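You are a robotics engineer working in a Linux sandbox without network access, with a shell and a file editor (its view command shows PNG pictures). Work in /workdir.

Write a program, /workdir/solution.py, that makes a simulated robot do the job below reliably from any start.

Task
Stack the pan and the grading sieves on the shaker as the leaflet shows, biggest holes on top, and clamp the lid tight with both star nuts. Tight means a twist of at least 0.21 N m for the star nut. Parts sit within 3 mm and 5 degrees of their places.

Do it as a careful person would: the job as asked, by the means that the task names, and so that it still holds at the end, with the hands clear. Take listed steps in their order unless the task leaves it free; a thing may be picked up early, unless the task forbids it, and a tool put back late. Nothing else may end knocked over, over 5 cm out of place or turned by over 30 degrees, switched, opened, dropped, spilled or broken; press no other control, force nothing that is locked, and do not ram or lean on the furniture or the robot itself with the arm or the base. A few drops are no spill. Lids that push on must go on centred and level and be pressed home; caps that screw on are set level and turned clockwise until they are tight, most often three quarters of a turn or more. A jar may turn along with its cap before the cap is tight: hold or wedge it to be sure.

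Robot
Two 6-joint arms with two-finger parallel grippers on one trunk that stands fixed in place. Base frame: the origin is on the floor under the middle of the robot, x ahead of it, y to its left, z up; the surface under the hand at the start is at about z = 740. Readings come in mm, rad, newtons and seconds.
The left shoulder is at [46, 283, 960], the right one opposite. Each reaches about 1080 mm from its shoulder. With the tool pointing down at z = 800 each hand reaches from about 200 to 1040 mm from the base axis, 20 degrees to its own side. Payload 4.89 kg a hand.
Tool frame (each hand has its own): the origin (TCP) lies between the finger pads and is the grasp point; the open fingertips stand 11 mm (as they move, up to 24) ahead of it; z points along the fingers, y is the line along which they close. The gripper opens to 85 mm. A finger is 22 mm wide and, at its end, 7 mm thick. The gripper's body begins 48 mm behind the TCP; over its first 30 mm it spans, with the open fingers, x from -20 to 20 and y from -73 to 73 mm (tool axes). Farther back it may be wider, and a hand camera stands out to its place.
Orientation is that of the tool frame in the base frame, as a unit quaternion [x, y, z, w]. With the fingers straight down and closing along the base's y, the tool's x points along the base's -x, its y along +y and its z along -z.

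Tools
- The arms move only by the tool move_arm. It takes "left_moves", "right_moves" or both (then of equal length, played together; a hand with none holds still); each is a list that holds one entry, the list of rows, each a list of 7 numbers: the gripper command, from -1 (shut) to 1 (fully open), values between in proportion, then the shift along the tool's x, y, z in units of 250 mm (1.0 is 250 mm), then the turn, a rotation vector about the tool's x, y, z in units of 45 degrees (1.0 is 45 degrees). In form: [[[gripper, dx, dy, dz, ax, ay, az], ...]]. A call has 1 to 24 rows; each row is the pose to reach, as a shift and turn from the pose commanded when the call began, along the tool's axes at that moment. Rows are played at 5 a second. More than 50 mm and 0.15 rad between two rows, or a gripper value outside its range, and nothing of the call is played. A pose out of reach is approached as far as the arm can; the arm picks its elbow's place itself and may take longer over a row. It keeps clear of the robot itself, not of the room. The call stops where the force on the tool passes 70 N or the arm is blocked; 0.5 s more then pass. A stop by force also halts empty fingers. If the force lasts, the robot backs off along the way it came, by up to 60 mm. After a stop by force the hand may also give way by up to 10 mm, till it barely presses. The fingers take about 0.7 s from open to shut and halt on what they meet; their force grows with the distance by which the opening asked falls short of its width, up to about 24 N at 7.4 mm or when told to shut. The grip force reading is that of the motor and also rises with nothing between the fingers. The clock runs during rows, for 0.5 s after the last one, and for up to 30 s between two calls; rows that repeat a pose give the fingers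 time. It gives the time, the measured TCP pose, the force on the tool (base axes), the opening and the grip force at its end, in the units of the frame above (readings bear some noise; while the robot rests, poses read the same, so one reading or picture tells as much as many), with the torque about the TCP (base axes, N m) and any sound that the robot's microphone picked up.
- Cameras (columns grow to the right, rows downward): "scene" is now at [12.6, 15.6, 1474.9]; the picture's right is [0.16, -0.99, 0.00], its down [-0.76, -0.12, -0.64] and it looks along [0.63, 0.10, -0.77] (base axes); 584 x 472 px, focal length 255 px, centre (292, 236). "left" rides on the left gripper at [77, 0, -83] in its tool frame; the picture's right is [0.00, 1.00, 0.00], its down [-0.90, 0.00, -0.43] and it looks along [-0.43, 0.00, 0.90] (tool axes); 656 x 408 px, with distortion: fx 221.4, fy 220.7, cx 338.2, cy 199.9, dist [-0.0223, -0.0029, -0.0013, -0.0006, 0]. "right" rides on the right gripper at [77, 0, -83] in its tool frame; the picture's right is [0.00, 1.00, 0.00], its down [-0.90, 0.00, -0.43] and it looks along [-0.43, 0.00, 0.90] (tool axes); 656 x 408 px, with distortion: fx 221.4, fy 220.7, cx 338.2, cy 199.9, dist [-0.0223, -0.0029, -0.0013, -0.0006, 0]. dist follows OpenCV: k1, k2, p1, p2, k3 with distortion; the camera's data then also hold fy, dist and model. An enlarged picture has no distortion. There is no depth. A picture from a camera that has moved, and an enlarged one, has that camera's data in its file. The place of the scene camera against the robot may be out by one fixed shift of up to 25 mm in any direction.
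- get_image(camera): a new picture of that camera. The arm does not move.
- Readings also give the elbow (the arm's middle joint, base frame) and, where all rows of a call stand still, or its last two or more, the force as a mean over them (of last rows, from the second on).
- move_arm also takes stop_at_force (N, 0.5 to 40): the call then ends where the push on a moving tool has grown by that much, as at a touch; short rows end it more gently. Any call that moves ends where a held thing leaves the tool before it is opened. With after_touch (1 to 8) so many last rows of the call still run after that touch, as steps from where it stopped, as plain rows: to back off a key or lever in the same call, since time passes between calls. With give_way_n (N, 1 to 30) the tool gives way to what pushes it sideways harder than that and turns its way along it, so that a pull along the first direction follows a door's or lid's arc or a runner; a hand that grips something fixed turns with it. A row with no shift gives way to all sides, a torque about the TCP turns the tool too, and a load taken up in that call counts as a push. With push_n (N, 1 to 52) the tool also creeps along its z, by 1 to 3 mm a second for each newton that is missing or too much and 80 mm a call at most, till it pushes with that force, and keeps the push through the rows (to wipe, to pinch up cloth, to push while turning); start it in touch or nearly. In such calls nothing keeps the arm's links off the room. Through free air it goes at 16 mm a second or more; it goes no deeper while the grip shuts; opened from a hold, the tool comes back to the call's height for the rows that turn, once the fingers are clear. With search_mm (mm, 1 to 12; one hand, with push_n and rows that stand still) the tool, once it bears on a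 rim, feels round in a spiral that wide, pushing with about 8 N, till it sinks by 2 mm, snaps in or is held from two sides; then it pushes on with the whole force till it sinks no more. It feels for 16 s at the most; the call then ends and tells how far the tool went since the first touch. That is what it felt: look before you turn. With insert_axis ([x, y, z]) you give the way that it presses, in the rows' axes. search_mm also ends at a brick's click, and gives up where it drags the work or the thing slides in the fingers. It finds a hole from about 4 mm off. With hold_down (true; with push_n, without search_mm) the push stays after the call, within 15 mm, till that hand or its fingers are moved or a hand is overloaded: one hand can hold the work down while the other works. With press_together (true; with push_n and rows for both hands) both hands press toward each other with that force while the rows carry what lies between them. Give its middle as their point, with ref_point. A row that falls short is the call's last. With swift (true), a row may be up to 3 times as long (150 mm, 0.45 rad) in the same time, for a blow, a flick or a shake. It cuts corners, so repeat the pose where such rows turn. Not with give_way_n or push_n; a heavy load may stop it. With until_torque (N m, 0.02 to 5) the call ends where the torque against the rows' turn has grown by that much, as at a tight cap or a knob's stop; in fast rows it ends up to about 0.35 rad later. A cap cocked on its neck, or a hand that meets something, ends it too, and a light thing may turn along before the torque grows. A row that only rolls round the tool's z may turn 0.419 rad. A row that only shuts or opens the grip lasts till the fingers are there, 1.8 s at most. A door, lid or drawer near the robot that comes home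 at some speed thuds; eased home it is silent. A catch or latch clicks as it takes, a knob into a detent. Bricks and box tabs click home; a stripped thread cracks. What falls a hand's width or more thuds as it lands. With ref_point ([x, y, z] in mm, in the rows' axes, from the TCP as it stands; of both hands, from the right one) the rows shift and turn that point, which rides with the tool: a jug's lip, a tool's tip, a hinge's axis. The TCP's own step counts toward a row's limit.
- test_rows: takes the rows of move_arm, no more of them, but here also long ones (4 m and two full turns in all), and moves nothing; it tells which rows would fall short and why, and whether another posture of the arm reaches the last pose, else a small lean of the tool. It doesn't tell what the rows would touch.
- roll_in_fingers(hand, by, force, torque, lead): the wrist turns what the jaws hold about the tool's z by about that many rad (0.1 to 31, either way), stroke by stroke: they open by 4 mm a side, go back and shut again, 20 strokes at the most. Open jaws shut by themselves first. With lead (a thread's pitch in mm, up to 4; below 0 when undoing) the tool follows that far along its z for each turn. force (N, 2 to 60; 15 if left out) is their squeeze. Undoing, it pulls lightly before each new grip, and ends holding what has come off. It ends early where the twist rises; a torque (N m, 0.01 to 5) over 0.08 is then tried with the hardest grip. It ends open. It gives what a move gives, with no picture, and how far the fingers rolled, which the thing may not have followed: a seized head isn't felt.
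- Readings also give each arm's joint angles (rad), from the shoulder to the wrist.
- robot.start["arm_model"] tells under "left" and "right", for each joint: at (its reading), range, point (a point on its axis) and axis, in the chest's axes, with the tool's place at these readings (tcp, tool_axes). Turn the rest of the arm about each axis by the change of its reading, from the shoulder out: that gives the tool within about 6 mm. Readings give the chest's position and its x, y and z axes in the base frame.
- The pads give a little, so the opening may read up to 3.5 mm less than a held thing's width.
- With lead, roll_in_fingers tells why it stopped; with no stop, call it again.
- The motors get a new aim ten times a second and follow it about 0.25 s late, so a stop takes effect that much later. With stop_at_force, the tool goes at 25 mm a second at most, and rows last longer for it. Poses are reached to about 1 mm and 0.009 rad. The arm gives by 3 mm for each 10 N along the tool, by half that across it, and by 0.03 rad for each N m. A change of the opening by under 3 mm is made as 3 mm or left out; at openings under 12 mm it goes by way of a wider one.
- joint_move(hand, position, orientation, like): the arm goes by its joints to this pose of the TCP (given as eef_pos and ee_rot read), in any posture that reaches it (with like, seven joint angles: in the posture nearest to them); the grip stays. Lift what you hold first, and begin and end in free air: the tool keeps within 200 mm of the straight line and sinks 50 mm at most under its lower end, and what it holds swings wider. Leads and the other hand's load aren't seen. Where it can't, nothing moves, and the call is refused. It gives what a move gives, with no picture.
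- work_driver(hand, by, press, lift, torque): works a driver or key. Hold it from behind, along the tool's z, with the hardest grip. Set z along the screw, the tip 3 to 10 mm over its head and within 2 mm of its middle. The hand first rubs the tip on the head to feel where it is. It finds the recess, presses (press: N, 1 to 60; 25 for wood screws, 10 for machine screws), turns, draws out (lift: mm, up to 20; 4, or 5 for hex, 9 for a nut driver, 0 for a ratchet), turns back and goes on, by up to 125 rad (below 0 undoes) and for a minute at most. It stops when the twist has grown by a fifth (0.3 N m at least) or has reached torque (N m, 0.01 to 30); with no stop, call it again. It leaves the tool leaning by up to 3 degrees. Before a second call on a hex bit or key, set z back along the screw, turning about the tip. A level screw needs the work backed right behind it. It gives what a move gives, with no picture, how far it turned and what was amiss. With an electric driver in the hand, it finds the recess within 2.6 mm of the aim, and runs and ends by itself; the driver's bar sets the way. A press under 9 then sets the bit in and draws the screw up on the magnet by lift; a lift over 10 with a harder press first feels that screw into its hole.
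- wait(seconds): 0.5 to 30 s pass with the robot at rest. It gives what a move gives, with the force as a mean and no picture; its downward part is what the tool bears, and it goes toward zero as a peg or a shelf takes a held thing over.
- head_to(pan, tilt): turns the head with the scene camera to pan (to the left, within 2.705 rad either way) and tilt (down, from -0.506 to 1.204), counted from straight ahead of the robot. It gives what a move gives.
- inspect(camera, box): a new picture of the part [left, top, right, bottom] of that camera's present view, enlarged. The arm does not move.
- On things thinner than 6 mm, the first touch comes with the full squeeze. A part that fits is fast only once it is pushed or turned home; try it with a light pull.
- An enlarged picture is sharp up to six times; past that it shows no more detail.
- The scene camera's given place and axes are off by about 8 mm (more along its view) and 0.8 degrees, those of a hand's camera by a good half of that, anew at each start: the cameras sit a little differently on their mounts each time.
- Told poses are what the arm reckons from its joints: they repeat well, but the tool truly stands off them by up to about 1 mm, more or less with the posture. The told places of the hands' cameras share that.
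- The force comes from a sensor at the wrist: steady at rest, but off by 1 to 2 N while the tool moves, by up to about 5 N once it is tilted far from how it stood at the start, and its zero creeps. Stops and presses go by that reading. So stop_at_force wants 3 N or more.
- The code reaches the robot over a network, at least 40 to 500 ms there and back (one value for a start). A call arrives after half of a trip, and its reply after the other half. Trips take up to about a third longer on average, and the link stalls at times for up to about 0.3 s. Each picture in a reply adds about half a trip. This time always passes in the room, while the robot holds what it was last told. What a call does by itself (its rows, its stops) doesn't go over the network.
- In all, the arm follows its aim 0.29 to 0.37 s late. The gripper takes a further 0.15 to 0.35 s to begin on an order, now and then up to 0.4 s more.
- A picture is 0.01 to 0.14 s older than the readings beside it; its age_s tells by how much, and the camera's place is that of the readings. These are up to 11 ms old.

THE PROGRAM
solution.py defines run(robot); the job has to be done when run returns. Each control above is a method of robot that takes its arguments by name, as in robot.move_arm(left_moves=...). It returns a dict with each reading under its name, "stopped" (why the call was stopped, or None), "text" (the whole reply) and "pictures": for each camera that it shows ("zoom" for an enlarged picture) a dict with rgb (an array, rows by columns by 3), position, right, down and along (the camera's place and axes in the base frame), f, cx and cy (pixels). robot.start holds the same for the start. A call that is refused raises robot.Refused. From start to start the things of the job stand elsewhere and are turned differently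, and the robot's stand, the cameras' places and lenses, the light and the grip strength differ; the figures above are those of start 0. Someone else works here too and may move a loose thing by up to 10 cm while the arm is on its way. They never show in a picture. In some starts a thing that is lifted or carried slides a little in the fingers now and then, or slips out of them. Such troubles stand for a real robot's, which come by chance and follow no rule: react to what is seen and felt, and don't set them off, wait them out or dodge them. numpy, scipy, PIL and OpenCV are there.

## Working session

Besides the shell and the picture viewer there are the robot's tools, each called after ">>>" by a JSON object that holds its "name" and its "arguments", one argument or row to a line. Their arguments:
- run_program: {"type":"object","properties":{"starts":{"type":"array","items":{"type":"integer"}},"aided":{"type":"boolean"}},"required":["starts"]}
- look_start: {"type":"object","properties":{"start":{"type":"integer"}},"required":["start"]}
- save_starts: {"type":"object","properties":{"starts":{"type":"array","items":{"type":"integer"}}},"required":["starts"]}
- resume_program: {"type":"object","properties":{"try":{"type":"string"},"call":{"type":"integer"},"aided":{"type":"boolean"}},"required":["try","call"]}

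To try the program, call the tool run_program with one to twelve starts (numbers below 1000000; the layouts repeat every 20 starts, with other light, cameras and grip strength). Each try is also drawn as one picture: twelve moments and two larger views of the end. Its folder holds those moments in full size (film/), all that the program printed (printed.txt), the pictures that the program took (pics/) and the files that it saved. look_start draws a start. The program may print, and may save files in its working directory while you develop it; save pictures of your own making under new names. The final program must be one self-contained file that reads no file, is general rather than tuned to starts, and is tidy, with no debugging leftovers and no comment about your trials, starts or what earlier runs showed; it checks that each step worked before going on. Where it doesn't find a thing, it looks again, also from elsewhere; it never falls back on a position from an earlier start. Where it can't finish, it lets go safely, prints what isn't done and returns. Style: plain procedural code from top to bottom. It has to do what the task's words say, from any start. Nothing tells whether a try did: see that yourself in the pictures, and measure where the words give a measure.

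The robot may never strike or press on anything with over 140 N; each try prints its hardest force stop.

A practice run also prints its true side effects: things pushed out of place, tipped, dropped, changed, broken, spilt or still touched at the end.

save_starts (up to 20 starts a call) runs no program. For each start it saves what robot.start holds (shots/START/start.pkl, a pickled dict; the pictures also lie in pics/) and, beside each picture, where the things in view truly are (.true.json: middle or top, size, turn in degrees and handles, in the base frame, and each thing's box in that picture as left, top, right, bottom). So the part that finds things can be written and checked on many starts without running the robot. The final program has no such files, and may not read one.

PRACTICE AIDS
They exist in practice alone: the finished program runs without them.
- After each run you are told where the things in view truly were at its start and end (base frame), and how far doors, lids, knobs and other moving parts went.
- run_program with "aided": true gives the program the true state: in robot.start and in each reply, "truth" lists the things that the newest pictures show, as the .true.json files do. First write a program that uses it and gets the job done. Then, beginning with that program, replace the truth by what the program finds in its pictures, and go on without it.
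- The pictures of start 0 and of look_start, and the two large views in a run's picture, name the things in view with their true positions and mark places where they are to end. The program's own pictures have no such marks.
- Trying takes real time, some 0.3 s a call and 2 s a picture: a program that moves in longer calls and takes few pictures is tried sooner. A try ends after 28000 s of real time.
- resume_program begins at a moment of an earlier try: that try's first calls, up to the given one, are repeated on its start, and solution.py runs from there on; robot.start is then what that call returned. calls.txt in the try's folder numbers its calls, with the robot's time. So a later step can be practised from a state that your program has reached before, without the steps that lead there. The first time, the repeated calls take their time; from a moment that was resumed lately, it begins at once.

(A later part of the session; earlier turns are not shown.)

```bash
cd /workdir && cat src/70_handle.py src/80_nuts.py src/90_run.py
```

```text
# ---------------------------------------------------------------- picking and placing

def seats_of(job, arm, name):
    """The poses in which a part may be put on, each with the obstacle that it then lies on."""
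    shaker = job[arm]["shaker"]
    if name in NUTS:
        return [(spun(raised(post_tip(shaker, post), -NUT_LEAD_IN), np.arange(12) * 30 * DEG), post)
                for post in POSTS if post not in job["done"]]
    turns = np.pi / 2 + np.linspace(0, 2 * np.pi, PARTS[name]["spins"], endpoint=False)
    return [(spun(raised(shaker, STACK_STEP * STACK.index(name)), turns), "stack")]


def way_in(job, name, seats):
    """A part comes in level from the shaker's front, since the posts stand close on both sides."""
    over = raised(seats, PARTS[name]["engages"] + (22 if PARTS[name] is SIEVE else 14))
    return pose(-job["shaker"][:3, 0] * (60 if name in NUTS else 125)) @ over, over


def strain(job, arm, tools, name, bottom):
    """Cost of handling a part whose underside is at bottom: it grows near obstacles and at full stretch."""
    gaps = clearance(job, arm, tools, PARTS[name]["opening"], without=name, floor=bottom + 10)
    cost = 70 * ramp(gaps, 15, 0) ** 2 + 25 * ramp(gaps, 35, 0) + 35 * ramp(posture(arm, tools)["spare"], 60, 0) ** 2
    return np.where(gaps > 1, cost, np.inf)


def best_seat(job, arm, name, in_hand, start):
    """The seat that is easiest to reach with a part held so, and its cost, for each station in start."""
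    seats, costs, names = [], [], []
    for frames, support in seats_of(job, arm, name):
        tools = np.stack([*np.linspace(*way_in(job, name, frames), 8), frames]) @ np.linalg.inv(in_hand)
        cost = strain(job, arm, tools, name, frames[0, 2, 3]).max(0)
        if name in NUTS:
            cost = np.where(tilt_of(tools[0] @ DOWN) < 10 * DEG, cost, np.inf)
            cost = np.where(np.abs(posture(arm, tools[-1])["roll"]) < 155 * DEG, cost, np.inf)
        seats.append(frames)
        names += [support] * len(frames)
        costs.append(cost + rows_between(start[..., None, :], station_of(arm, tools[0])))
    costs = np.concatenate(costs, -1)
    best = costs.argmin(-1)
    return np.concatenate(seats)[best], np.array(names)[best], costs.min(-1)


def best_grasp(job, name):
    """The arm and tool pose to take a thing with: upright and fit for its seat where that can be."""
    part, frame = PARTS[name], job["things"][name]
    turned = spun(frame, np.linspace(0, 2 * np.pi, part["spins"], endpoint=False))
    choices = []
    for lean in np.array([0, 12, -12, 22, -22, 32, -32, 42, -42]) * DEG:
        for flip in (0, np.pi) if part is SIEVE else (0,):
            pads = spun(pose(np.add(part["grip"], (0, 0, 9 * np.sin(abs(lean)) - 16))), flip) @ DOWN
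            grip = pads @ pose(turn=(0, lean, 0)) @ pose((0, 0, -16))
            tools = turned @ grip
            for arm in ARMS:
                cost = strain(job, arm, np.stack([tools, raised(tools, 35), raised(tools, 70)]), name, frame[2, 3]).max(0)
                if np.isfinite(cost).any():
                    stations = station_of(arm, tools)
                    cost += np.minimum(best_seat(job, arm, name, np.linalg.inv(grip), stations)[2], 350)
                    cost += rows_between(station_of(arm, raised(tool_of(job, arm), -70)), stations) * 1.2
                    cost += (40 + 60 * abs(lean)) * (lean != 0) + 12 * job[arm]["parked"]
                    choices.append((cost.min(), arm, tools[cost.argmin()]))
        if choices and min(choice[0] for choice in choices) < 90:
            break
    if not choices:
        raise RuntimeError(f"no hand can take the {name} where it lies")
    return min(choices, key=lambda choice: choice[0])[1:]


def holds(job, arm):
    low, high = PARTS[job[arm]["held"]["name"]]["widths"]
    return low < job["now"][arm + "_width"] < high and "left the tool" not in (job["now"]["stopped"] or "")


def let_go(job, arm, rise=50):
    """Open the fingers, note where the part was left and draw the hand off it."""
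    held, tool = job[arm]["held"], tool_of(job, arm)
    part = PARTS[held["name"]]
    job["things"][held["name"]], job[arm]["held"] = tool @ held["pose"], None
    set_fingers(job, arm, part["opening"] - 4)
    draw_up(job, arm, rise)


def draw_up(job, arm, rise):
    """Raise the tool; at the end of its reach it leans toward the shoulder as it goes."""
    tool = raised(tool_of(job, arm), rise)
    straight(job, arm, within_reach(arm, tool))


def within_reach(arm, tool):
    """The tool pose, leaned toward the arm's shoulder as far as it takes to reach it."""
    axis = unit(np.cross(tool[:3, 3] - shoulder_of(arm), (0, 0, 1)))
    leaned = pose(tool[:3, 3], np.outer(np.arange(30) * DEG, axis)) @ pose(-tool[:3, 3]) @ tool
    return leaned[(posture(arm, leaned)["spare"] > 3).argmax()]


def pick(job, name):
    """Take a thing up, looking again until it lies where the hand is; gives the arm, or None."""
    for _ in range(6):
        if name not in job["things"]:
            search(job, name)
        last = job["things"][name][:3, 3]
        job["fetching at"] = last[0]
        arm, grasp = best_grasp(job, name)
        if not travel(job, arm, raised(grasp, 70), PARTS[name]["opening"]):
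            park(job, arm)
            del job["things"][name]
        elif not locate(job, arm, name):
            job["mistakes"].append((LOOKS[name], last))
            del job["things"][name]
        else:
            best_arm, grasp = best_grasp(job, name)
            off = station_of(arm, raised(grasp, 70)) - station_of(arm, tool_of(job, arm))
            if best_arm == arm and length(off[:3]) < 30 and length(off[3:]) < 35 * DEG:
                return arm if take(job, arm, name, grasp) else None
    raise RuntimeError(f"the hand cannot get to the {name}")


def take(job, arm, name, grasp):
    """Go down gently around a thing, shut the fingers and lift it; tells whether it came along."""
    if not (straight(job, arm, raised(grasp, 38 if name == "lid" else 30))
            and straight(job, arm, grasp, step=5, stop_at_force=5)):
        if length(relative(tool_of(job, arm), grasp)[:3, 3]) > 4:
            straight(job, arm, raised(grasp, 70))
            return False
    set_fingers(job, arm, 0)
    job[arm]["held"] = {"name": name, "pose": relative(grasp, job["things"].pop(name))}
    if not holds(job, arm):
        let_go(job, arm, 70)
        return False
    straight(job, arm, raised(grasp, 70), step=20)
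    return True


def check_hold(job, arm):
    """Measure how the part sits in the fingers now; tells whether it is still there."""
    held = job[arm]["held"]
    if not holds(job, arm):
        return False
    view = close_up(job, arm, held["name"], tool_of(job, arm) @ held["pose"])
    fits = []
    for scale in (1, 2.5):
        spread = np.multiply(PARTS[held["name"]]["slides"], scale)
        fits.append(fit_thing(view, held["name"], view["tool"] @ held["pose"], spread, view["tool"] @ pose((0, 0, 15))))
        if fits[-1][1] > 0.65:
            break
    frame, quality = max(fits, key=lambda fit: fit[1])
    if quality > 0.4:
        held["pose"] = relative(view["tool"], frame)
    return quality > 0.4


def tool_for(job, arm, frame):
    """The tool pose that brings the held part to a pose."""
    return frame @ np.linalg.inv(job[arm]["held"]["pose"])


def height_over(job, arm, frame):
    return (tool_of(job, arm) @ job[arm]["held"]["pose"])[2, 3] - frame[2, 3]


def set_aside(job, arm):
    """Put the held part down on a free spot among the parts' first places that both hands reach."""
    held, first = job[arm]["held"], job["first places"]
    part = PARTS[held["name"]]
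    spots = (first[:, None] + np.linspace(0, 0.5, 4)[:, None, None, None] * (first - first[:, None])).reshape(-1, 3)
    spots[:, 2] = job[arm]["shaker"][2, 3] - DECK_HEIGHT
    room = block_gaps(job, spots, floor=spots[0, 2] + 5) - max(block[0] + block[2] for block in part["blocks"])
    far = np.max([length((spots - shoulder_of(side))[:, :2]) for side in ARMS], 0)
    merit = (np.minimum(room, 70) - 0.5 * np.maximum(far - 780, 0) - 0.03 * length(spots - tool_of(job, arm)[:3, 3])
             - 0.2 * np.maximum(spots[:, 0] - job["shaker"][0, 3] + 120, 0))
    for index in [index for index in np.argsort(-merit) if room[index] > 15][:40]:
        tools = tool_for(job, arm, spun(pose(spots[index]), np.arange(24) * 15 * DEG))
        cost = strain(job, arm, np.stack([tools, raised(tools, 70)]), held["name"], spots[index, 2]).max(0)
        cost += rows_between(station_of(arm, tool_of(job, arm)), station_of(arm, tools))
        if np.isfinite(cost.min()):
            frame = tools[cost.argmin()] @ held["pose"]
            if travel(job, arm, tool_for(job, arm, raised(frame, 70))):
                check_hold(job, arm)
                if straight(job, arm, tool_for(job, arm, raised(frame, 15))):
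                    straight(job, arm, tool_for(job, arm, raised(frame, -2)), step=3, stop_at_force=4)
                let_go(job, arm, 70)
                return
        if not holds(job, arm):
            return
    raise RuntimeError(f"there is no free spot for the {held['name']}")


def aim_at_post(job, arm, seat):
    """A nut's seat, moved to where the camera now sees the post's tip."""
    tip = raised(seat, NUT_LEAD_IN)
    found, quality = fit_thing(close_up(job, arm, "post", tip, 16), "post", tip, (0.8, 0.8, 0, 0, 0, 0))
    return raised(found, -NUT_LEAD_IN) if quality > 0.6 and length((found - tip)[:3, 3]) < 2.5 else seat


def lower_in(job, arm, name, seat):
    """Lower the held part into its seat, feeling for it if it catches; tells whether it went home."""
    over = way_in(job, name, seat)[1]
    for _ in range(3):
        if not (straight(job, arm, tool_for(job, arm, over), step=30) and check_hold(job, arm)):
            return False
        if not straight(job, arm, tool_for(job, arm, raised(seat, PARTS[name]["engages"] + 4))):
            return False
        straight(job, arm, tool_for(job, arm, raised(seat, -1.5)), step=2.2, stop_at_force=4)
        if holds(job, arm) and height_over(job, arm, seat) > 2:
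            down = relative(tool_of(job, arm), seat)[:3, 2] * -1
            send(job, arm, pose(np.zeros((4, 3))), 0, push_n=5, search_mm=3, insert_axis=down.tolist())
        if not holds(job, arm):
            return False
        if height_over(job, arm, seat) <= 2:
            return True
        straight(job, arm, raised(tool_of(job, arm), -height_over(job, arm, over)), step=10)
    return False


def sits_right(job, arm, name, seat):
    """Look at a part that was let go in its seat."""
    guess = job["things"][name]
    frame, quality = fit_thing(close_up(job, arm, name, guess), name, guess, (1.5, 1.5, 2.5, 0.04, 0.04, 0.04))
    job["things"][name] = frame
    off = relative(seat, frame)
    return quality > 0.4 and length(off[:2, 3]) < 2.5 and abs(off[2, 3]) < 2.5 and tilt_of(off) < 2.5 * DEG


def find_fallen(job, arm):
    """After a slip: open the fingers and look for the part under the hand."""
    name = job[arm]["held"]["name"]
    let_go(job, arm, 60)
    job["things"][name] = pose(table_under(job, job["things"][name][:3, 3]))
    if not locate(job, arm, name):
        del job["things"][name]


def put_on(job, name):
    """Bring a part to its seat and let it go there; gives the arm that did it and what it sits on."""
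    for _ in range(7):
        arm = pick(job, name)
        if arm is None:
            continue
        seat, support, cost = best_seat(job, arm, name, job[arm]["held"]["pose"], station_of(arm, tool_of(job, arm)))
        if (np.isfinite(cost) and holds(job, arm)
                and travel(job, arm, tool_for(job, arm, way_in(job, name, seat)[0])) and check_hold(job, arm)):
            if name in NUTS:
                seat = aim_at_post(job, arm, seat)
            if lower_in(job, arm, name, seat):
                if name in NUTS:
                    job["things"][name], job[arm]["held"] = seat, None
                    set_fingers(job, arm, NUT["opening"])
                    straight(job, arm, nut_grip(job, arm, name))
                    return arm, support
                let_go(job, arm, 45)
                if sits_right(job, arm, name, seat):
                    return arm, support
                continue
        if holds(job, arm):
            set_aside(job, arm)
        if job[arm]["held"]:
            find_fallen(job, arm)
    raise RuntimeError(f"the {name} does not go into its place")


# ---------------------------------------------------------------- the star nuts

STROKE = 300 * DEG


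def roll_rows(angle, width, lead=0.0, rest=0):
    """Rows that roll the tool about its z, clockwise from above, advancing by lead for each turn."""
    angles = np.linspace(0, angle, int(abs(angle) / ROW_ROLL) + 2)[1:]
    rows = np.zeros((len(angles), 7))
    rows[:, 0], rows[:, 3], rows[:, 6] = width / 42.5 - 1, angles / (2 * np.pi) * lead / 250, angles / (45 * DEG)
    return np.vstack([rows] + rest * [rows[-1]])


def roll_of(job, arm):
    return posture(arm, tool_of(job, arm))["roll"]


def nut_grip(job, arm, name):
    """The upright tool pose around a nut on its post, with the wrist rolled as it is now."""
    return spun(pose(job["things"][name][:3, 3] + NUT["grip"]), yaw_of(tool_of(job, arm) @ DOWN)) @ DOWN


def regrip(job, arm, name):
    """Open, wind the wrist back and shut on the nut again; gives the torque read with open fingers."""
    set_fingers(job, arm, NUT["opening"])
    send_rows(job, arm, roll_rows(-STROKE / 2 - roll_of(job, arm), NUT["opening"], rest=1))
    if length((nut_grip(job, arm, name) - tool_of(job, arm))[:3, 3]) > 0.9:
        straight(job, arm, nut_grip(job, arm, name))
    zero = job["now"][arm + "_ft_torque"][2]
    set_fingers(job, arm, 0)
    if not NUT["widths"][0] < job["now"][arm + "_width"] < NUT["widths"][1]:
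        raise RuntimeError(f"the {name} is not on its post")
    return zero


def turn_nut(job, arm, name, angle, **options):
    """Turn the gripped nut down its thread; tells whether it went all the way."""
    before = roll_of(job, arm)
    whole = send_rows(job, arm, roll_rows(angle, 0, THREAD_PITCH, rest=2), **options)
    job["things"][name] = raised(job["things"][name], (before - roll_of(job, arm)) / (2 * np.pi) * THREAD_PITCH)
    return whole


def start_thread(job, arm, name):
    """Turn the nut under a light push until a light pull no longer lifts it."""
    seat = job["things"][name]
    for _ in range(4):
        job["things"][name] = seat
        regrip(job, arm, name)
        turn_nut(job, arm, name, STROKE, push_n=3)
        tool = tool_of(job, arm)
        lifts = straight(job, arm, raised(tool, 4.5), step=1, stop_at_force=8)
        straight(job, arm, tool, step=3)
        if not lifts:
            return
    raise RuntimeError(f"the {name}'s thread does not take")


def run_down(job, arm, name, lowest):
    """Spin the nut down until it is snug or its underside is at the height lowest; tells if it is snug."""
    while job["things"][name][2, 3] > lowest + 0.1:
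        regrip(job, arm, name)
        angle = min(STROKE, (job["things"][name][2, 3] - lowest) / THREAD_PITCH * 2 * np.pi)
        if not turn_nut(job, arm, name, angle, until_torque=SNUG):
            return True
    return False


def tighten(job, arm, name):
    """Turn the nut on in small steps, reading the twist at rest; gives the highest twist that it held."""
    place, twists = job["things"][name], [0.0]
    for _ in range(4):
        zero = regrip(job, arm, name)
        turn_nut(job, arm, name, 0.2)
        while roll_of(job, arm) < STROKE / 2 - 0.1:
            twists.append(job["now"][arm + "_ft_torque"][2] - zero)
            if max(twists) >= TIGHTEN_TO or sum(twist > TIGHT for twist in twists) > 9:
                job["things"][name] = place
                return max(twists)
            if max(twists[-3:]) > 0.7 * SNUG:
                turn_nut(job, arm, name, 0.11)
            else:
                turn_nut(job, arm, name, STROKE / 2 - roll_of(job, arm), until_torque=SNUG)
        job["things"][name] = place
    return max(twists)


def leave_nut(job, arm):
    set_fingers(job, arm, NUT["opening"])
    draw_up(job, arm, 45)


def go_to_nut(job, arm, name):
    """Put the open fingers around a nut on its post, with the wrist wound back."""
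    grip = nut_grip(job, arm, name)
    grip = spun(grip, -STROKE / 2 - posture(arm, grip)["roll"])
    if not (travel(job, arm, within_reach(arm, raised(grip, 45)), NUT["opening"])
            and straight(job, arm, within_reach(arm, raised(grip, 22)))
            and straight(job, arm, grip, step=5, stop_at_force=8)):
        raise RuntimeError(f"the hand cannot get to the {name} on its post")


def clamp(job):
    """Screw both nuts down. The first stops just short of the lid, as one nut alone would tip it."""
    arms = {}
    for name in NUTS:
        arm, post = put_on(job, name)
        arms[name] = arm
        job["done"] += [name, post]
        start_thread(job, arm, name)
        bar = job[arm]["shaker"][2, 3] + STACK_STEP * STACK.index("lid") + BAR_TOP
        if name == NUTS[0]:
            run_down(job, arm, name, bar + 1.0)
        else:
            run_down(job, arm, name, bar - 0.3)
            job["twists"][name] = tighten(job, arm, name)
        leave_nut(job, arm)
    for name in NUTS:
        go_to_nut(job, arms[name], name)
        job["twists"][name] = tighten(job, arms[name], name)
        leave_nut(job, arms[name])


# ---------------------------------------------------------------- the job

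def new_job(robot):
    scene = robot.start["pictures"]["scene"]
    job = {"robot": robot, "now": robot.start, "scene": make_view(scene, told_camera(scene)),
           "scene shift": np.zeros(3), "things": {}, "fetching at": 0, "mistakes": [], "done": [], "twists": {}}
    for arm in ARMS:
        picture = robot.start["pictures"][arm]
        job[arm] = {"lens": make_view(picture, None), "mount": relative(tool_of(job, arm), told_camera(picture)),
                    "bias": np.zeros(3), "correction": pose(), "width": 85.0, "held": None, "parked": False}
    return job


def stand_clear(job):
    """Put down what is still held, open the fingers and take both hands away."""
    for arm in ARMS:
        if job[arm]["held"]:
            set_aside(job, arm)
        if job[arm]["width"] < 1:
            set_fingers(job, arm, NUT["opening"])
            draw_up(job, arm, 45)
        park(job, arm)


def run(robot):
    job = new_job(robot)
    try:
        survey(job)
        for name in STACK:
            put_on(job, name)
            job["done"].append(name)
            if name != "lid":
                del job["things"][name]
        clamp(job)
    except (RuntimeError, robot.Refused) as trouble:
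        print("Stopped:", trouble)
    try:
        if "shaker" in job:
            stand_clear(job)
    except (RuntimeError, robot.Refused) as trouble:
        print("The hands are not clear:", trouble)
    for name in PARTS:
        twist = job["twists"].get(name, 0)
        if name not in job["done"]:
            print(f"Not done: the {name} is not in its place.")
        elif name in NUTS:
            print(f"The {name} holds {twist:.2f} N m." if twist >= TIGHT else f"Not done: the {name} is not tight.")
```

```bash
cd /workdir && cat dev/trace.py dev/ov.py dev/lg.py dev/ed.py; ls runs; ls runs/011_start0; ls runs/011_start0/pics | wc -l; ls runs/011_start0/pics | head -30; ls runs/011_start0/pics | tail -20
```

```text
# ======== development tracing
import json as _json, time as _time
np.set_printoptions(suppress=True, linewidth=220, precision=1)
_T = {"job": None, "depth": 0, "n": 0, "truth": [], "f": None}
def _out(*a):
    t = _T["job"]["now"]["time_s"] if _T["job"] else 0
    _T["f"].write("%6.1f #%d %s%s\n" % (t, _T["n"], " " * _T["depth"], " ".join(str(x) for x in a))); _T["f"].flush()
def _s(x):
    if isinstance(x, np.ndarray) and x.shape == (4, 4):
        u = x if x[2, 2] > 0 else x @ DOWN
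        return "<%s y%.1f t%.1f>" % (x[:3, 3], yaw_of(u) / DEG, tilt_of(u) / DEG)
    if isinstance(x, dict): return ""
    if isinstance(x, (tuple, list)): return "(" + " ".join(_s(y) for y in x[:9]) + ")"
    if isinstance(x, (float, np.floating)): return "%.2f" % x
    return str(x).replace("\n", "")[:260]
class _Log:
    def __init__(s, robot):
        s.r = robot; s.start = robot.start; s.Refused = robot.Refused; s.f = open('log.jsonl', 'w'); s.put('start', {}, robot.start)
    def put(s, name, kw, r):
        d = {k: v for k, v in r.items() if k != 'pictures'}
        s.f.write(_json.dumps(dict(n=_T["n"], name=name, kw=kw, r=d), default=lambda o: o.tolist() if hasattr(o, 'tolist') else str(o)) + '\n'); s.f.flush()
    def __getattr__(s, name):
        def call(**kw):
            r = getattr(s.r, name)(**kw); _T["n"] += 1; s.put(name, kw, r)
            if r.get("pictures"): _T["truth"] = r.get("truth") or []
            if r.get("stopped"): _out("! stopped", r["stopped"][:90])
            if "out of reach" in r["text"] or "search_mm" in kw: _out("! text", [l for l in r["text"].split("\n") if not l.startswith(('left_', 'right_', 'chest', 'head', 'time'))])
            return r
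        return call
def _near(frame):
    if not _T["truth"]: return ""
    t = min(_T["truth"], key=lambda t: np.linalg.norm(np.array(t['centre']) - frame[:3, 3] - [0, 0, 15]))
    return "TRUE %s %s y%s t%s" % (t['centre'][:2], t['foot_top_z'], t['yaw'], t['tilt'])
def _wrap(name, enter=False):
    f = globals()[name]
    def g(*a, **k):
        if enter: _out(">", name, _s(a)); _T["depth"] += 1
        t = _time.process_time()
        try: r = f(*a, **k)
        finally: _T["depth"] -= enter
        more = ""
        if name == "new_job": _T["job"] = r
        job = _T["job"]
        if name == "fit_thing":
            more = _near(r[0]) if a[1] not in ("shaker", "post") else _s(a[2])
            import pickle; v = {k2: x for k2, x in a[0].items() if k2 not in ("edges", "colours", "rgb")}
            with open("fits.pkl", "ab") as fh: pickle.dump((_T["n"], v, a[1:], r), fh)
            a = a[1:2]
        if name == "calibrate":
            h = job[a[1]]; more = "bias %s corr %s %s shaker %s" % (h["bias"], h["correction"][:3, 3], Rotation.from_matrix(h["correction"][:3, :3]).as_rotvec() * 1000, _s(h["shaker"]))
        if name == "survey": more = {k2: _s(v[:2, 3]) for k2, v in job["things"].items()}
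        if name == "check_hold" and job[a[1]]["held"]: more = _s(job[a[1]]["held"]["pose"])
        if name in ("turn_nut", "take", "set_fingers"): n = job["now"]; more = "z %s F %s T %s w %s %s" % (n[a[1] + "_eef_pos"][2], n[a[1] + "_ft_force"], n[a[1] + "_ft_torque"][2], n[a[1] + "_width"], n[a[1] + "_finger_force"])
        if name == "assign": more = [(n_, round(float(max(s[0] for s in a[1] if s[1] == n_)), 2)) for n_ in {s[1] for s in a[1]}]; a = ()
        _out(name, _s(a), "->", _s(r), more, "cpu %.1f" % (_time.process_time() - t) if _time.process_time() - t > 1 else "")
        return r
    globals()[name] = g
for _n in ("survey", "put_on", "search", "set_aside", "find_fallen", "start_thread", "run_down", "tighten", "calibrate"): _wrap(_n, True)
for _n in ("new_job", "fit_thing", "best_grasp", "travel", "locate", "take", "check_hold", "height_over", "sits_right", "turn_nut", "assign"): _wrap(_n)
_run = run
def run(robot):
    _T["f"] = open("trace.txt", "w"); t = _time.time()
    _run(_Log(robot)); print("real %.0f s, cpu %.0f s" % (_time.time() - t, _time.process_time()))
from data import *
def fits(run):
    d=glob.glob(f'/workdir/runs/{run}*')[0]; f=open(d+'/fits.pkl','rb')
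    while True:
        try: n,v,a,r=pickle.load(f)
        except EOFError: return
        v=dict(v,edges={}); v['rgb']=cv2.imread(glob.glob(d+'/pics/%03d_*.png'%n)[0])[...,::-1].copy(); yield n,v,a,r
def overlay(v,name,F):
    im=v['rgb'][...,::-1].copy(); im=(255*(im/255.)**.6).astype(np.uint8); o=unhidden(v,outline_of(name,relative(F,v['camera'])[:3,3]),F)
    for u in drawn(v,o,F)[0]: cv2.circle(im,tuple((u*16).astype(int).tolist()),12,(255,0,255),-1,cv2.LINE_AA,4)
    return im
def sheet(ims,cols=3,scale=1):
    ims=[cv2.resize(i,(656,410)) for i in ims]; ims+=[ims[0]*0]*(-len(ims)%cols)
    cv2.imwrite('/tmp/a.png',cv2.resize(np.vstack([np.hstack(ims[k:k+cols]) for k in range(0,len(ims),cols)]),None,fx=scale,fy=scale,interpolation=cv2.INTER_AREA))
if __name__=='__main__':
    ids=list(map(int,sys.argv[2:])); D={n:overlay(v,a[0],r[0]) for n,v,a,r in fits(sys.argv[1]) if n in ids}
    sheet(list(D.values()),min(len(D),3 if len(D)!=4 else 2),.9)
import sys,json,glob,numpy as np
d=glob.glob(f'/workdir/runs/{sys.argv[1]}*')[0]; R=[tuple(map(int,a.split('-'))) for a in sys.argv[2:]]
for l in open(d+'/log.jsonl'):
    e=json.loads(l); r=e['r']; kw=e['kw']
    if any(a<=e['n']<=b for a,b in R) and e['name']=='move_arm':
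        h='left' if 'left_moves' in kw else 'right'; rows=np.array(kw.pop(h+'_moves')[0]); x=rows[-1]
        print(e['n'],r['time_s'],h[0],len(rows),'dz%.1f rz%.2f'%(x[3]*250,x[6]*np.pi/4),*kw.values(),'|',*r[h+'_eef_pos'],'q',r[h+'_joint angles'][6],'F',*r[h+'_ft_force'],'T',r[h+'_ft_torque'][2],'w',r[h+'_width'],'STOP' if r['stopped'] else '')
def sub(p,*pairs):
    import glob
    p=glob.glob('/workdir/src/'+p+'*')[0] if p[0].isdigit() else '/workdir/'+p; s=open(p).read()
    for a,b in pairs:
        assert a in s,(p,a); s=s.replace(a,b)
    open(p,'w').write(s)
def redef(p,name,new):
    import glob,re
    p=glob.glob('/workdir/src/'+p+'*')[0]; s=open(p).read(); i=s.index('def '+name+'('); j=s.find('\n\n\n',i)
    open(p,'w').write(s[:i]+new.strip('\n')+(s[j:] if j>0 else '\n'))
002_start0
003_start0
004_start0
005_start0
006_start0
007_start0
008_start0
009_start0
010_start21
010_start22
010_start23
010_start24
010_start25
010_start26
010_start27
010_start28
010_start29
010_start30
010_start33
010_start34
011_start0
calls.txt
film
film.png
fits.pkl
log.jsonl
pics
printed.txt
solution.py
trace.txt
136
000_left.json
000_left.png
000_right.json
000_right.png
000_scene.json
000_scene.png
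004_zoom.json
004_zoom.png
005_zoom.json
005_zoom.png
007_zoom.json
007_zoom.png
010_zoom.json
010_zoom.png
012_zoom.json
012_zoom.png
015_zoom.json
015_zoom.png
016_left.json
016_left.png
019_zoom.json
019_zoom.png
021_zoom.json
021_zoom.png
022_left.json
022_left.png
027_zoom.json
027_zoom.png
029_zoom.json
029_zoom.png
186_right.json
186_right.png
187_zoom.json
187_zoom.png
194_zoom.json
194_zoom.png
195_zoom.json
195_zoom.png
197_zoom.json
197_zoom.png
252_right.json
252_right.png
253_zoom.json
253_zoom.png
260_zoom.json
260_zoom.png
261_zoom.json
261_zoom.png
263_zoom.json
263_zoom.png
```

```bash
cd /workdir && cat runs/011_start0/trace.txt | cut -c1-200 | head -150
```

```text
   0.0 #0 new_job (<<run_path>._Log object at 0x7f2fd67a78c0>) ->   
   0.0 #0 > survey ()
   5.3 #4  > calibrate ( left)
   8.9 #5   travel ( left <[ 559.7  147.6 1073.2] y-28.6 t20.0> 30) -> True  
   8.9 #6   fit_thing (shaker) -> (<[676.8  84.4 776.2] y-0.1 t1.0> 1.00) <[673.  87. 784.] y0.0 t0.0> 
  12.1 #7   travel ( left <[604.2 104.8 897.8] y-58.6 t45.0> 30) -> True  
  12.1 #8   fit_thing (shaker) -> (<[676.3  83.8 779.9] y-0.1 t0.6> 0.98) <[670.8  87.4 784. ] y0.0 t0.0> 
  16.0 #9   travel ( left <[585.6 105.2 930.3] y-128.6 t30.0> 30) -> True  
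  16.0 #10   fit_thing (shaker) -> (<[671.1  84.5 775.6] y-0.1 t0.4> 1.00) <[667.3  86.8 784. ] y0.0 t0.0> 
  20.1 #11   travel ( left <[ 694.3   67.4 1042.3] y-58.8 t5.0> 30) -> True  
  20.1 #12   fit_thing (shaker) -> (<[670.9  85.6 774. ] y0.0 t0.3> 0.98) <[671.1  87.5 784. ] y0.0 t0.0> 
  25.5 #14   travel ( left <[613.6 143.7 937. ] y41.3 t30.0> 30) -> True  
  25.5 #15   fit_thing (shaker) -> (<[676.6  89.9 776.8] y0.1 t1.0> 1.00) <[670.9  91.6 784. ] y0.0 t0.0> 
  30.0 #16   travel ( left <[ 674.2   94.4 1053.6] y121.8 t0.0> 30) -> True  
  30.0 #17   fit_thing (shaker) -> (<[668.6  94.5 774.3] y-0.1 t0.4> 1.00) <[670.6  92.9 784. ] y0.0 t0.0> 
  30.0 #18  calibrate ( left) -> ( ) bias [-0.2  0.5  0.3] corr [-1.5  2.  -9. ] [7.3 6.2 3.2] shaker <[670.3  89.1 783.3] y-0.4 t0.0> cpu 3.2
  30.0 #18  > calibrate ( right)
  39.2 #20   travel ( right <[ 586.1   21.7 1072.5] y39.8 t20.0> 30) -> True  
  39.2 #21   fit_thing (shaker) -> (<[671.2  92.7 783.3] y0.3 t0.8> 1.00) <[670.3  92.1 783.3] y0.0 t0.0> 
  42.3 #22   travel ( right <[602.8  59.6 896.6] y70.0 t45.0> 30) -> True  
  42.3 #23   fit_thing (shaker) -> (<[669.9  91.2 784.4] y0.2 t0.6> 0.98) <[671.2  95.7 783.3] y0.0 t0.0> 
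  46.2 #24   travel ( right <[583.9  51.6 928.5] y140.0 t30.0> 30) -> True  
  46.2 #25   fit_thing (shaker) -> (<[667.3  89.3 781.8] y0.2 t0.6> 0.91) <[666.9  88.2 783.3] y0.0 t0.0> 
  50.4 #26   travel ( right <[ 685.2  111.7 1041.4] y70.0 t5.0> 30) -> True  
  50.4 #27   fit_thing (shaker) -> (<[668.3  91.9 782.6] y-0.0 t0.0> 1.00) <[667.3  92.3 783.3] y0.0 t0.0> 
  55.9 #29   travel ( right <[601.7   5.3 917.8] y-29.9 t42.0> 30) -> True  
  55.9 #30   fit_thing (shaker) -> (<[673.3  88.1 784.7] y0.0 t0.7> 1.00) <[674.3  88.9 783.3] y0.0 t0.0> 
  60.5 #31   travel ( right <[ 673.3   82.1 1052.7] y-110.4 t0.0> 30) -> True  
  60.5 #32   fit_thing (shaker) -> (<[670.2  84.3 782.5] y0.0 t0.4> 0.98) <[670.3  85.1 783.3] y0.0 t0.0> 
  60.5 #33  calibrate ( right) -> ( ) bias [-0.6 -1.9  0.5] corr [ 0.4 -0.7 -2.3] [ 4.7 -6.4 -4.9] shaker <[670.1  89.9 783.8] y-0.1 t0.0> cpu 3.6
  60.5 #33  assign () -> (blue sieve green sieve yellow sieve pan black sieve red sieve lid first nut second nut) [('pan', 0.92), ('black sieve', 0.76), ('green sieve', 0.97), ('second nut', 1.08), ('
  60.5 #33 survey () -> None {'blue sieve': '[819.1 119.9]', 'green sieve': '[561.1 -63.1]', 'yellow sieve': '[384.1 380.9]', 'pan': '[ 528.1 -279.1]', 'black sieve': '[513.1 176.9]', 'red sieve': '[ 
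  60.5 #33 > put_on ( pan)
  60.5 #33  best_grasp ( pan) -> (right <[ 484.8 -254.1  774.8] y-120.0 t0.0>)  
  70.0 #34  travel ( right <[ 484.8 -254.1  844.8] y-120.0 t0.0> 26) -> True  
  70.0 #35  assign () -> (pan) [('pan', 0.73)] 
  70.0 #36  fit_thing (pan) -> (<[ 524.3 -283.8  739. ] y0.0 t0.5> 0.90) TRUE [524.0, -284.0] [740.0, 774.0] y66.0 t0 
  70.0 #36  locate ( right pan) -> True  
  70.0 #36  best_grasp ( pan) -> (right <[ 481.2 -258.6  774.1] y-120.0 t0.5>)  
  78.9 #40  take ( right pan <[ 481.2 -258.6  774.1] y-120.0 t0.5>) -> True z 844.1 F [-0.4, -0.1, -1.3] T 0.0 w 4.0 20.5 
  81.7 #41  travel ( right <[496.7  77.4 846.8] y-75.2 t0.0>) -> True  
  81.7 #42  fit_thing (pan) -> (<[543.3  91.  808. ] y45.1 t0.8> 0.78) TRUE [543.0, 91.0] [809.0, 844.0] y107.0 t1 
  81.7 #42  check_hold ( right) -> True <[-0.2 50.5 38. ] y-120.0 t0.9> 
  84.5 #44  fit_thing (pan) -> (<[670.9  90.3 811.9] y45.1 t0.3> 0.70) TRUE [669.0, 91.0] [813.0, 849.0] y107.0 t1 
  84.5 #44  check_hold ( right) -> True <[-0.4 51.  38.5] y-120.0 t1.1> 
  86.5 #46  ! stopped stopped in row 7 (right hand): the force on the tool changed by as much as was asked; the 
  88.5 #46  height_over ( right <[670.1  89.9 783.8] y44.8 t0.0>) -> 2.17  
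  88.5 #47  ! stopped stopped in row 4 (right hand): it sank and bears again, or is held from two sides; the com
  88.5 #47  ! text ["right joints allow a turn about the tool's z of: [1.222, -4.887]", 'the right tool went since the first touch: [0.7, -0.1, -0.1]', 'stopped in row 4 (right hand): it sank and bear
  94.8 #47  height_over ( right <[670.1  89.9 783.8] y44.8 t0.0>) -> -1.64  
  98.0 #50  fit_thing (pan) -> (<[670.2  90.3 784.4] y45.1 t0.7> 0.85) TRUE [670.0, 90.0] [784.0, 818.0] y107.0 t0 
  98.0 #50  sits_right ( right pan <[670.1  89.9 783.8] y44.8 t0.0>) -> True  
  98.0 #50 put_on ( pan) -> (right stack)  cpu 1.7
  98.0 #50 > put_on ( blue sieve)
  98.0 #50  best_grasp ( blue sieve) -> (left <[844.1  76.6 774.8] y30.0 t0.0>)  
 107.7 #52  travel ( left <[844.1  76.6 844.8] y30.0 t0.0> 26) -> True  
 107.7 #53  assign () -> (blue sieve first nut second nut) [('blue sieve', 0.87), ('first nut', 0.84), ('second nut', 0.83)] 
 107.7 #54  fit_thing (blue sieve) -> (<[818.5 118.1 739.1] y-0.0 t0.3> 0.93) TRUE [818.0, 119.0] [740.0, 774.0] y83.0 t0 
 107.7 #54  locate ( left blue sieve) -> True  
 107.7 #54  best_grasp ( blue sieve) -> (left <[843.4  74.7 774. ] y30.0 t0.3>)  
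 116.6 #58  take ( left blue sieve <[843.4  74.7 774. ] y30.0 t0.3>) -> True z 844.2 F [0.2, 0.1, -0.8] T -0.01 w 3.5 19.9 
 122.0 #59  travel ( left <[496.9  76.9 874.3] y-75.4 t0.0>) -> True  
 122.0 #60  fit_thing (blue sieve) -> (<[545.7  89.5 838.3] y-105.6 t0.4> 0.75) TRUE [546.0, 90.0] [839.0, 875.0] y-23.0 t1 
 122.0 #60  check_hold ( left) -> True <[-0.1 50.1 36.4] y30.0 t0.3> 
 124.7 #62  fit_thing (blue sieve) -> (<[670.2  90.2 839.6] y-105.2 t0.2> 0.70) TRUE [670.0, 90.0] [841.0, 876.0] y-23.0 t1 
 124.7 #62  check_hold ( left) -> True <[-0.2 50.2 36.4] y30.0 t0.3> 
 129.1 #64  height_over ( left <[670.3  89.1 811.3] y-105.4 t0.0>) -> -0.81  
 129.1 #64  height_over ( left <[670.3  89.1 811.3] y-105.4 t0.0>) -> -0.81  
 132.3 #67  fit_thing (blue sieve) -> (<[669.8  88.8 811.6] y-105.7 t0.4> 0.91) TRUE [670.0, 89.0] [812.0, 846.0] y-23.0 t0 
 132.3 #67  sits_right ( left blue sieve <[670.3  89.1 811.3] y-105.4 t0.0>) -> True  
 132.3 #67 put_on ( blue sieve) -> (left stack)  cpu 2.3
 132.3 #67 > put_on ( green sieve)
 132.3 #67  best_grasp ( green sieve) -> (left <[512.8 -50.2 774.8] y-105.0 t0.0>)  
 135.4 #68  travel ( left <[512.8 -50.2 844.8] y-105.0 t0.0> 26) -> True  
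 135.4 #69  assign () -> (green sieve) [('green sieve', 0.84)] 
 135.4 #70  fit_thing (green sieve) -> (<[562.3 -63.7 738.8] y0.0 t0.4> 0.93) TRUE [563.0, -63.0] [740.0, 774.0] y108.0 t0 
 135.4 #70  locate ( left green sieve) -> True  
 135.4 #70  best_grasp ( green sieve) -> (left <[513.9 -50.5 773.7] y-105.0 t0.4>)  
 144.5 #74  take ( left green sieve <[513.9 -50.5 773.7] y-105.0 t0.4>) -> True z 843.6 F [0.3, 0.0, -0.5] T -0.02 w 4.0 20.7 
 146.9 #75  travel ( left <[496.9  76.9 902.3] y-75.4 t0.0>) -> True  
 146.9 #76  fit_thing (green sieve) -> (<[545.5  89.1 866.7] y29.5 t0.3> 0.69) TRUE [546.0, 90.0] [868.0, 903.0] y137.0 t1 
 146.9 #76  check_hold ( left) -> True <[-0.9 50.1 35.1] y-104.8 t0.4> 
 149.7 #78  fit_thing (green sieve) -> (<[670.5  89.6 867. ] y29.5 t0.2> 0.68) TRUE [671.0, 90.0] [868.0, 904.0] y137.0 t1 
 149.7 #78  check_hold ( left) -> True <[-1.  50.3 35.2] y-104.8 t0.3> 
 154.2 #80  height_over ( left <[670.3  89.1 839.3] y29.6 t0.0>) -> -0.83  
 154.2 #80  height_over ( left <[670.3  89.1 839.3] y29.6 t0.0>) -> -0.83  
 157.4 #83  fit_thing (green sieve) -> (<[670.5  89.3 839.4] y29.5 t0.4> 0.91) TRUE [671.0, 90.0] [840.0, 874.0] y137.0 t0 
 157.4 #83  sits_right ( left green sieve <[670.3  89.1 839.3] y29.6 t0.0>) -> True  
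 157.4 #83 put_on ( green sieve) -> (left stack)  cpu 1.7
 157.4 #83 > put_on ( yellow sieve)
 157.4 #83  best_grasp ( yellow sieve) -> (left <[371.1 332.6 774.8] y-15.0 t0.0>)  
 161.3 #84  travel ( left <[371.1 332.6 844.8] y-15.0 t0.0> 26) -> True  
 161.3 #85  assign () -> (yellow sieve) [('yellow sieve', 0.89)] 
 161.3 #86  fit_thing (yellow sieve) -> (<[377.3 385.6 738.8] y-0.0 t0.4> 0.95) TRUE [378.0, 386.0] [740.0, 774.0] y173.0 t0 
 161.3 #86  locate ( left yellow sieve) -> True  
 161.3 #86  best_grasp ( yellow sieve) -> (left <[364.1 337.2 773.6] y-15.0 t0.4>)  
 170.3 #90  take ( left yellow sieve <[364.1 337.2 773.6] y-15.0 t0.4>) -> True z 842.8 F [0.3, 0.0, -0.5] T -0.01 w 4.0 20.4 
 173.2 #91  travel ( left <[496.9  76.9 930.3] y-75.4 t0.0>) -> True  
 173.2 #92  fit_thing (yellow sieve) -> (<[544.6  88.9 894.4] y-60.4 t0.2> 0.71) TRUE [545.0, 89.0] [895.0, 931.0] y113.0 t1 
 173.2 #92  check_hold ( left) -> True <[ 0.1 49.9 35.4] y-15.0 t0.1> 
 175.9 #94  fit_thing (yellow sieve) -> (<[670.5  89.2 894.9] y-60.5 t0.3> 0.73) TRUE [671.0, 90.0] [896.0, 932.0] y113.0 t0 
 175.9 #94  check_hold ( left) -> True <[ 0.  50.2 35.8] y-15.0 t0.2> 
 180.3 #96  height_over ( left <[670.3  89.1 867.3] y-60.4 t0.0>) -> -1.53  
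 180.3 #96  height_over ( left <[670.3  89.1 867.3] y-60.4 t0.0>) -> -1.53  
 183.7 #99  fit_thing (yellow sieve) -> (<[670.4  89.3 867.4] y-60.4 t0.4> 0.91) TRUE [671.0, 90.0] [868.0, 902.0] y113.0 t0 
 183.7 #99  sits_right ( left yellow sieve <[670.3  89.1 867.3] y-60.4 t0.0>) -> True  
 183.7 #99 put_on ( yellow sieve) -> (left stack)  cpu 1.7
 183.7 #99 > put_on ( red sieve)
 183.7 #99  best_grasp ( red sieve) -> (right <[ 686.8 -226.1  774.8] y-75.0 t0.0>)  
 191.0 #101  travel ( right <[ 686.8 -226.1  844.8] y-75.0 t0.0> 26) -> True  
 191.0 #102  assign () -> (red sieve) [('red sieve', 0.86)] 
 191.0 #103  fit_thing (red sieve) -> (<[ 731.8 -217.8  739.9] y-0.3 t0.1> 0.94) TRUE [732.0, -218.0] [740.0, 774.0] y21.0 t0 
 191.0 #103  locate ( right red sieve) -> True  
 191.0 #103  best_grasp ( red sieve) -> (right <[ 683.4 -230.5  774.8] y-75.3 t0.1>)  
 200.1 #107  take ( right red sieve <[ 683.4 -230.5  774.8] y-75.3 t0.1>) -> True z 844.9 F [-0.2, 0.1, -1.0] T 0.0 w 4.0 20.8 
 203.5 #108  travel ( right <[496.7  77.4 958.8] y-75.2 t0.0>) -> True  
 203.5 #109  fit_thing (red sieve) -> (<[544.3  90.5 921.8] y0.2 t0.5> 0.75) TRUE [544.0, 90.0] [922.0, 957.0] y20.0 t0 
 203.5 #109  check_hold ( right) -> True <[ 0.9 49.9 37. ] y-75.2 t0.6> 
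 206.2 #111  fit_thing (red sieve) -> (<[670.7  89.3 923.3] y-0.3 t0.3> 0.76) TRUE [670.0, 89.0] [924.0, 959.0] y19.0 t0 
 206.2 #111  check_hold ( right) -> True <[ 0.8 50.1 37.3] y-75.2 t0.5> 
 210.6 #113  height_over ( right <[670.1  89.9 895.8] y-0.2 t0.0>) -> -0.60  
 210.6 #113  height_over ( right <[670.1  89.9 895.8] y-0.2 t0.0>) -> -0.60  
 213.8 #116  fit_thing (red sieve) -> (<[669.9  90.7 896.5] y0.1 t0.2> 0.96) TRUE [670.0, 91.0] [896.0, 930.0] y19.0 t0 
 213.8 #116  sits_right ( right red sieve <[670.1  89.9 895.8] y-0.2 t0.0>) -> True  
 213.8 #116 put_on ( red sieve) -> (right stack)  cpu 1.6
 213.8 #116 > put_on ( black sieve)
 213.8 #116  best_grasp ( black sieve) -> (right <[477.7 141.5 774.8] y-45.0 t0.0>)  
 217.0 #117  travel ( right <[477.7 141.5 844.8] y-45.0 t0.0> 26) -> True  
 217.0 #118  assign () -> (black sieve) [('black sieve', 0.84)] 
 217.0 #119  fit_thing (black sieve) -> (<[506.  178.8 740. ] y-0.5 t0.1> 0.84) TRUE [506.0, 179.0] [740.0, 774.0] y75.0 t0 
 217.0 #119  locate ( right black sieve) -> True  
 217.0 #119  best_grasp ( black sieve) -> (right <[470.4 143.8 775. ] y-45.5 t0.1>)  
 226.0 #123  take ( right black sieve <[470.4 143.8 775. ] y-45.5 t0.1>) -> True z 845.1 F [-0.1, 0.1, -1.0] T 0.01 w 4.0 20.4 
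 228.1 #124  travel ( right <[501.7  65.3 986.8] y-60.2 t0.0>) -> True  
 228.1 #125  fit_thing (black sieve) -> (<[545.9  89.7 951.5] y-15.1 t0.2> 0.75) TRUE [546.0, 89.0] [952.0, 986.0] y60.0 t0 
 228.1 #125  check_hold ( right) -> True <[-0.5 50.  35.4] y-44.9 t0.1> 
 230.8 #127  fit_thing (black sieve) -> (<[669.6  89.6 951.6] y-15.1 t0.5> 0.68) TRUE [670.0, 90.0] [951.0, 986.0] y60.0 t0 
 230.8 #127  check_hold ( right) -> True <[-0.5 49.8 35.2] y-44.9 t0.5> 
 232.8 #129  ! stopped stopped in row 8 (right hand): the force on the tool changed by as much as was asked; the 
 235.0 #129  height_over ( right <[670.1  89.9 923.8] y-15.2 t0.0>) -> 0.47  
 235.0 #129  height_over ( right <[670.1  89.9 923.8] y-15.2 t0.0>) -> 0.47  
 238.2 #132  fit_thing (black sieve) -> (<[669.8  89.7 924.4] y-15.1 t0.2> 0.90) TRUE [670.0, 90.0] [924.0, 958.0] y60.0 t0 
 238.2 #132  sits_right ( right black sieve <[670.1  89.9 923.8] y-15.2 t0.0>) -> True  
 238.2 #132 put_on ( black sieve) -> (right stack)  cpu 1.5
 238.2 #132 > put_on ( lid)
 238.2 #132  best_grasp ( lid) -> (left <[720.1 323.9 774.8] y0.0 t0.0>)  
 245.8 #134  travel ( left <[720.1 323.9 844.8] y0.0 t0.0> 46) -> True  
 245.8 #135  assign () -> (lid) [('lid', 0.45)] 
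 245.8 #136  fit_thing (lid) -> (<[722.5 330.8 738.9] y162.5 t0.1> 0.96) TRUE [723.0, 331.0] [740.0, 781.0] y-17.0 t0 
 245.8 #136  locate ( left lid) -> True  
```

```bash
cd /workdir && sed -n 150,215p runs/011_start0/trace.txt | cut -c1-190; head -12 runs/011_start0/calls.txt | cut -c1-160; cat runs/011_start0/pics/187_zoom.json
```

```text
 245.8 #136  locate ( left lid) -> True  
 245.8 #136  best_grasp ( lid) -> (left <[722.4 330.7 773.9] y-17.5 t0.1>)  
 255.4 #140  take ( left lid <[722.4 330.7 773.9] y-17.5 t0.1>) -> True z 844.0 F [0.4, 0.5, -1.8] T -0.02 w 28.0 24.2 
 258.9 #141  travel ( left <[ 545.3   89.5 1024.3] y-90.4 t0.0>) -> True  
 258.9 #142  fit_thing (lid) -> (<[546.5  88.6 988.8] y89.9 t0.5> 0.93) TRUE [547.0, 89.0] [990.0, 1032.0] y-90.0 t0 
 258.9 #142  check_hold ( left) -> True <[ 0.5 -0.2 35.1] y-179.8 t0.4> 
 261.6 #144  fit_thing (lid) -> (<[669.7  89.2 988. ] y89.4 t0.3> 0.81) TRUE [670.0, 89.0] [989.0, 1031.0] y-90.0 t0 
 261.6 #144  check_hold ( left) -> True <[ 0.5 -0.2 35.2] y-179.8 t0.4> 
 263.6 #146  ! stopped stopped in row 16 (left hand): the force on the tool changed by as much as was asked; the 
 267.4 #146  height_over ( left <[670.3  89.1 951.3] y89.6 t0.0>) -> 0.08  
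 267.4 #146  height_over ( left <[670.3  89.1 951.3] y89.6 t0.0>) -> 0.08  
 270.9 #149  fit_thing (lid) -> (<[670.7  90.  950.9] y89.8 t0.7> 0.69) TRUE [671.0, 90.0] [952.0, 993.0] y-90.0 t0 
 270.9 #149  sits_right ( left lid <[670.3  89.1 951.3] y89.6 t0.0>) -> True  
 270.9 #149 put_on ( lid) -> (left stack)  cpu 1.6
 270.9 #149 > put_on ( first nut)
 270.9 #149  best_grasp ( first nut) -> (right <[828.1   8.9 766.8] y60.0 t0.0>)  
 279.5 #151  travel ( right <[828.1   8.9 836.8] y60.0 t0.0> 44) -> True  
 279.5 #152  assign () -> (second nut first nut) [('first nut', 0.73), ('second nut', 0.74)] 
 279.5 #153  fit_thing (first nut) -> (<[809.3 -45.4 736.5] y-9.5 t0.0> 1.00) TRUE [809.0, -45.0] [740.0, 760.0] y-9.0 t0 
 279.5 #153  locate ( right first nut) -> True  
 279.5 #153  best_grasp ( first nut) -> (right <[809.3 -45.4 763.5] y80.5 t0.0>)  
 279.5 #153  best_grasp ( first nut) -> (right <[809.3 -45.4 763.5] y80.5 t0.0>)  
 282.2 #154  travel ( right <[809.3 -45.4 833.5] y80.5 t0.0> 44) -> True  
 282.2 #155  assign () -> (first nut second nut) [('first nut', 0.65), ('second nut', 0.6)] 
 282.2 #156  fit_thing (first nut) -> (<[809.1 -43.4 736.5] y-9.5 t1.2> 0.90) TRUE [809.0, -45.0] [740.0, 760.0] y-9.0 t0 
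 282.2 #156  locate ( right first nut) -> True  
 282.2 #156  best_grasp ( first nut) -> (right <[809.  -44.  763.5] y80.5 t1.2>)  
 290.8 #160  take ( right first nut <[809.  -44.  763.5] y80.5 t1.2>) -> True z 833.4 F [-0.6, 0.1, 0.0] T 0.0 w 30.4 23.7 
 293.9 #161  travel ( right <[ 609.9   20.  1025.8] y89.8 t0.0>) -> True  
 293.9 #162  fit_thing (first nut) -> (<[ 609.8   20.1 1000.4] y-0.6 t1.3> 0.83) TRUE [610.0, 19.0] [1002.0, 1023.0] y0.0 t1 
 293.9 #162  check_hold ( right) -> True <[ 0.4 -0.1 25.3] y90.4 t1.2> 
 293.9 #163  fit_thing (post) -> (<[669.8  19.2 984.8] y-0.1 t0.0> 0.74) <[669.9  19.9 984.8] y-0.1 t0.0> 
 296.7 #165  fit_thing (first nut) -> (<[669.7  18.8 998.2] y-0.1 t0.4> 0.82) TRUE [670.0, 17.0] [1000.0, 1020.0] y0.0 t0 
 296.7 #165  check_hold ( right) -> True <[ 0.5 -0.1 25.2] y90.4 t1.4> 
 298.7 #167  ! stopped stopped in row 6 (right hand): the force on the tool changed by as much as was asked; the 
 300.6 #167  height_over ( right <[669.8  19.2 976.8] y-0.1 t0.0>) -> 5.71  
 300.6 #168  ! stopped stopped in row 4 (right hand): it sank and bears again, or is held from two sides; the com
 300.6 #168  ! text ["right joints allow a turn about the tool's z of: [4.189, -1.92]", 'the right tool went since the first touch: [0.3, 2.5, -7.2]', 'stopped in row 4 (right hand): it sank
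 304.9 #168  height_over ( right <[669.8  19.2 976.8] y-0.1 t0.0>) -> -1.49  
 308.3 #170 put_on ( first nut) -> (right right post)  cpu 1.9
 308.3 #170 > start_thread ( right first nut)
 317.5 #174  turn_nut ( right first nut 5.24) -> True z 1002.8 F [-0.4, 0.5, 3.3] T 0.05 w 30.7 24.0 
 334.7 #181  turn_nut ( right first nut 5.24) -> True z 1002.8 F [-0.5, 3.1, 2.6] T 0.05 w 30.7 23.8 
 351.7 #188  turn_nut ( right first nut 5.24) -> True z 1002.8 F [-0.8, 0.1, 2.6] T 0.03 w 30.7 24.2 
 351.7 #189  ! stopped stopped in row 6 (right hand): the force on the tool changed by as much as was asked; the 
 355.1 #190 start_thread ( right first nut) -> None  
 355.1 #190 > run_down ( right first nut 969.82)
 366.2 #194  turn_nut ( right first nut 5.24) -> True z 1002.2 F [-0.4, -0.1, 0.7] T 0.04 w 30.7 24.0 
 377.4 #198  turn_nut ( right first nut 5.24) -> True z 1001.5 F [0.0, 0.0, 0.5] T 0.01 w 30.7 24.1 
 388.5 #202  turn_nut ( right first nut 5.24) -> True z 999.8 F [-0.3, -0.4, 0.3] T 0.03 w 30.7 23.4 
 399.7 #206  turn_nut ( right first nut 5.24) -> True z 999.2 F [-0.7, 0.0, 0.6] T 0.03 w 30.7 23.8 
 407.0 #210  ! stopped stopped in row 11 (right hand): the torque grew by the amount asked; the commanded pose is
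 409.9 #210  turn_nut ( right first nut 5.24) -> False z 998.8 F [0.3, 0.4, 0.4] T -0.06 w 30.7 23.4 
 409.9 #210 run_down ( right first nut 969.82) -> True  
 413.5 #212 > put_on ( second nut)
 413.5 #212  best_grasp ( second nut) -> (right <[825.1   5.9 766.8] y-30.0 t0.0>)  
 416.8 #213  travel ( right <[825.1   5.9 836.8] y-30.0 t0.0> 44) -> True  
 416.8 #214  assign () -> (second nut) [('second nut', 0.86)] 
 416.8 #215  fit_thing (second nut) -> (<[828.5   7.4 736.7] y23.2 t1.0> 0.86) TRUE [827.0, 9.0] [740.0, 760.0] y-97.0 t0 
 416.8 #215  locate ( right second nut) -> True  
 416.8 #215  best_grasp ( second nut) -> (right <[828.3   7.9 763.7] y-36.8 t1.0>)  
 425.3 #219  take ( right second nut <[828.3   7.9 763.7] y-36.8 t1.0>) -> True z 833.7 F [-0.4, 0.2, -0.4] T 0.01 w 30.4 24.1 
 429.2 #220  travel ( right <[ 610.2  160.  1025.8] y-90.2 t0.0>) -> True  
 429.2 #221  fit_thing (second nut) -> (<[609.5 158.1 999.6] y-29.8 t0.5> 0.88) TRUE [609.0, 160.0] [1001.0, 1022.0] y-150.0 t1 
 429.2 #221  check_hold ( right) -> True <[-0.2  0.2 26.1] y-60.1 t0.5> 
 429.2 #222  fit_thing (post) -> (<[669.8 160.1 984.8] y-30.1 t0.0> 0.66) <[670.2 159.9 984.8] y-30.2 t0.0> 
1 2.7 s move_arm
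2 5.3 s move_arm
3 5.5 s inspect
4 5.8 s inspect
5 8.9 s move_arm
6 9.1 s inspect
7 12.1 s move_arm
8 12.2 s inspect
9 16.0 s move_arm
10 16.2 s inspect
11 20.1 s move_arm
12 20.3 s inspect
{"position": [797.0, -123.6, 917.4], "right": [-0.9869, 0.161, 0.0031], "down": [0.1465, 0.8894, 0.433], "along": [0.067, 0.4278, -0.9014], "f": 1349.3, "cx": 326.4, "cy": 218.6, "age_s": 0.015}
```

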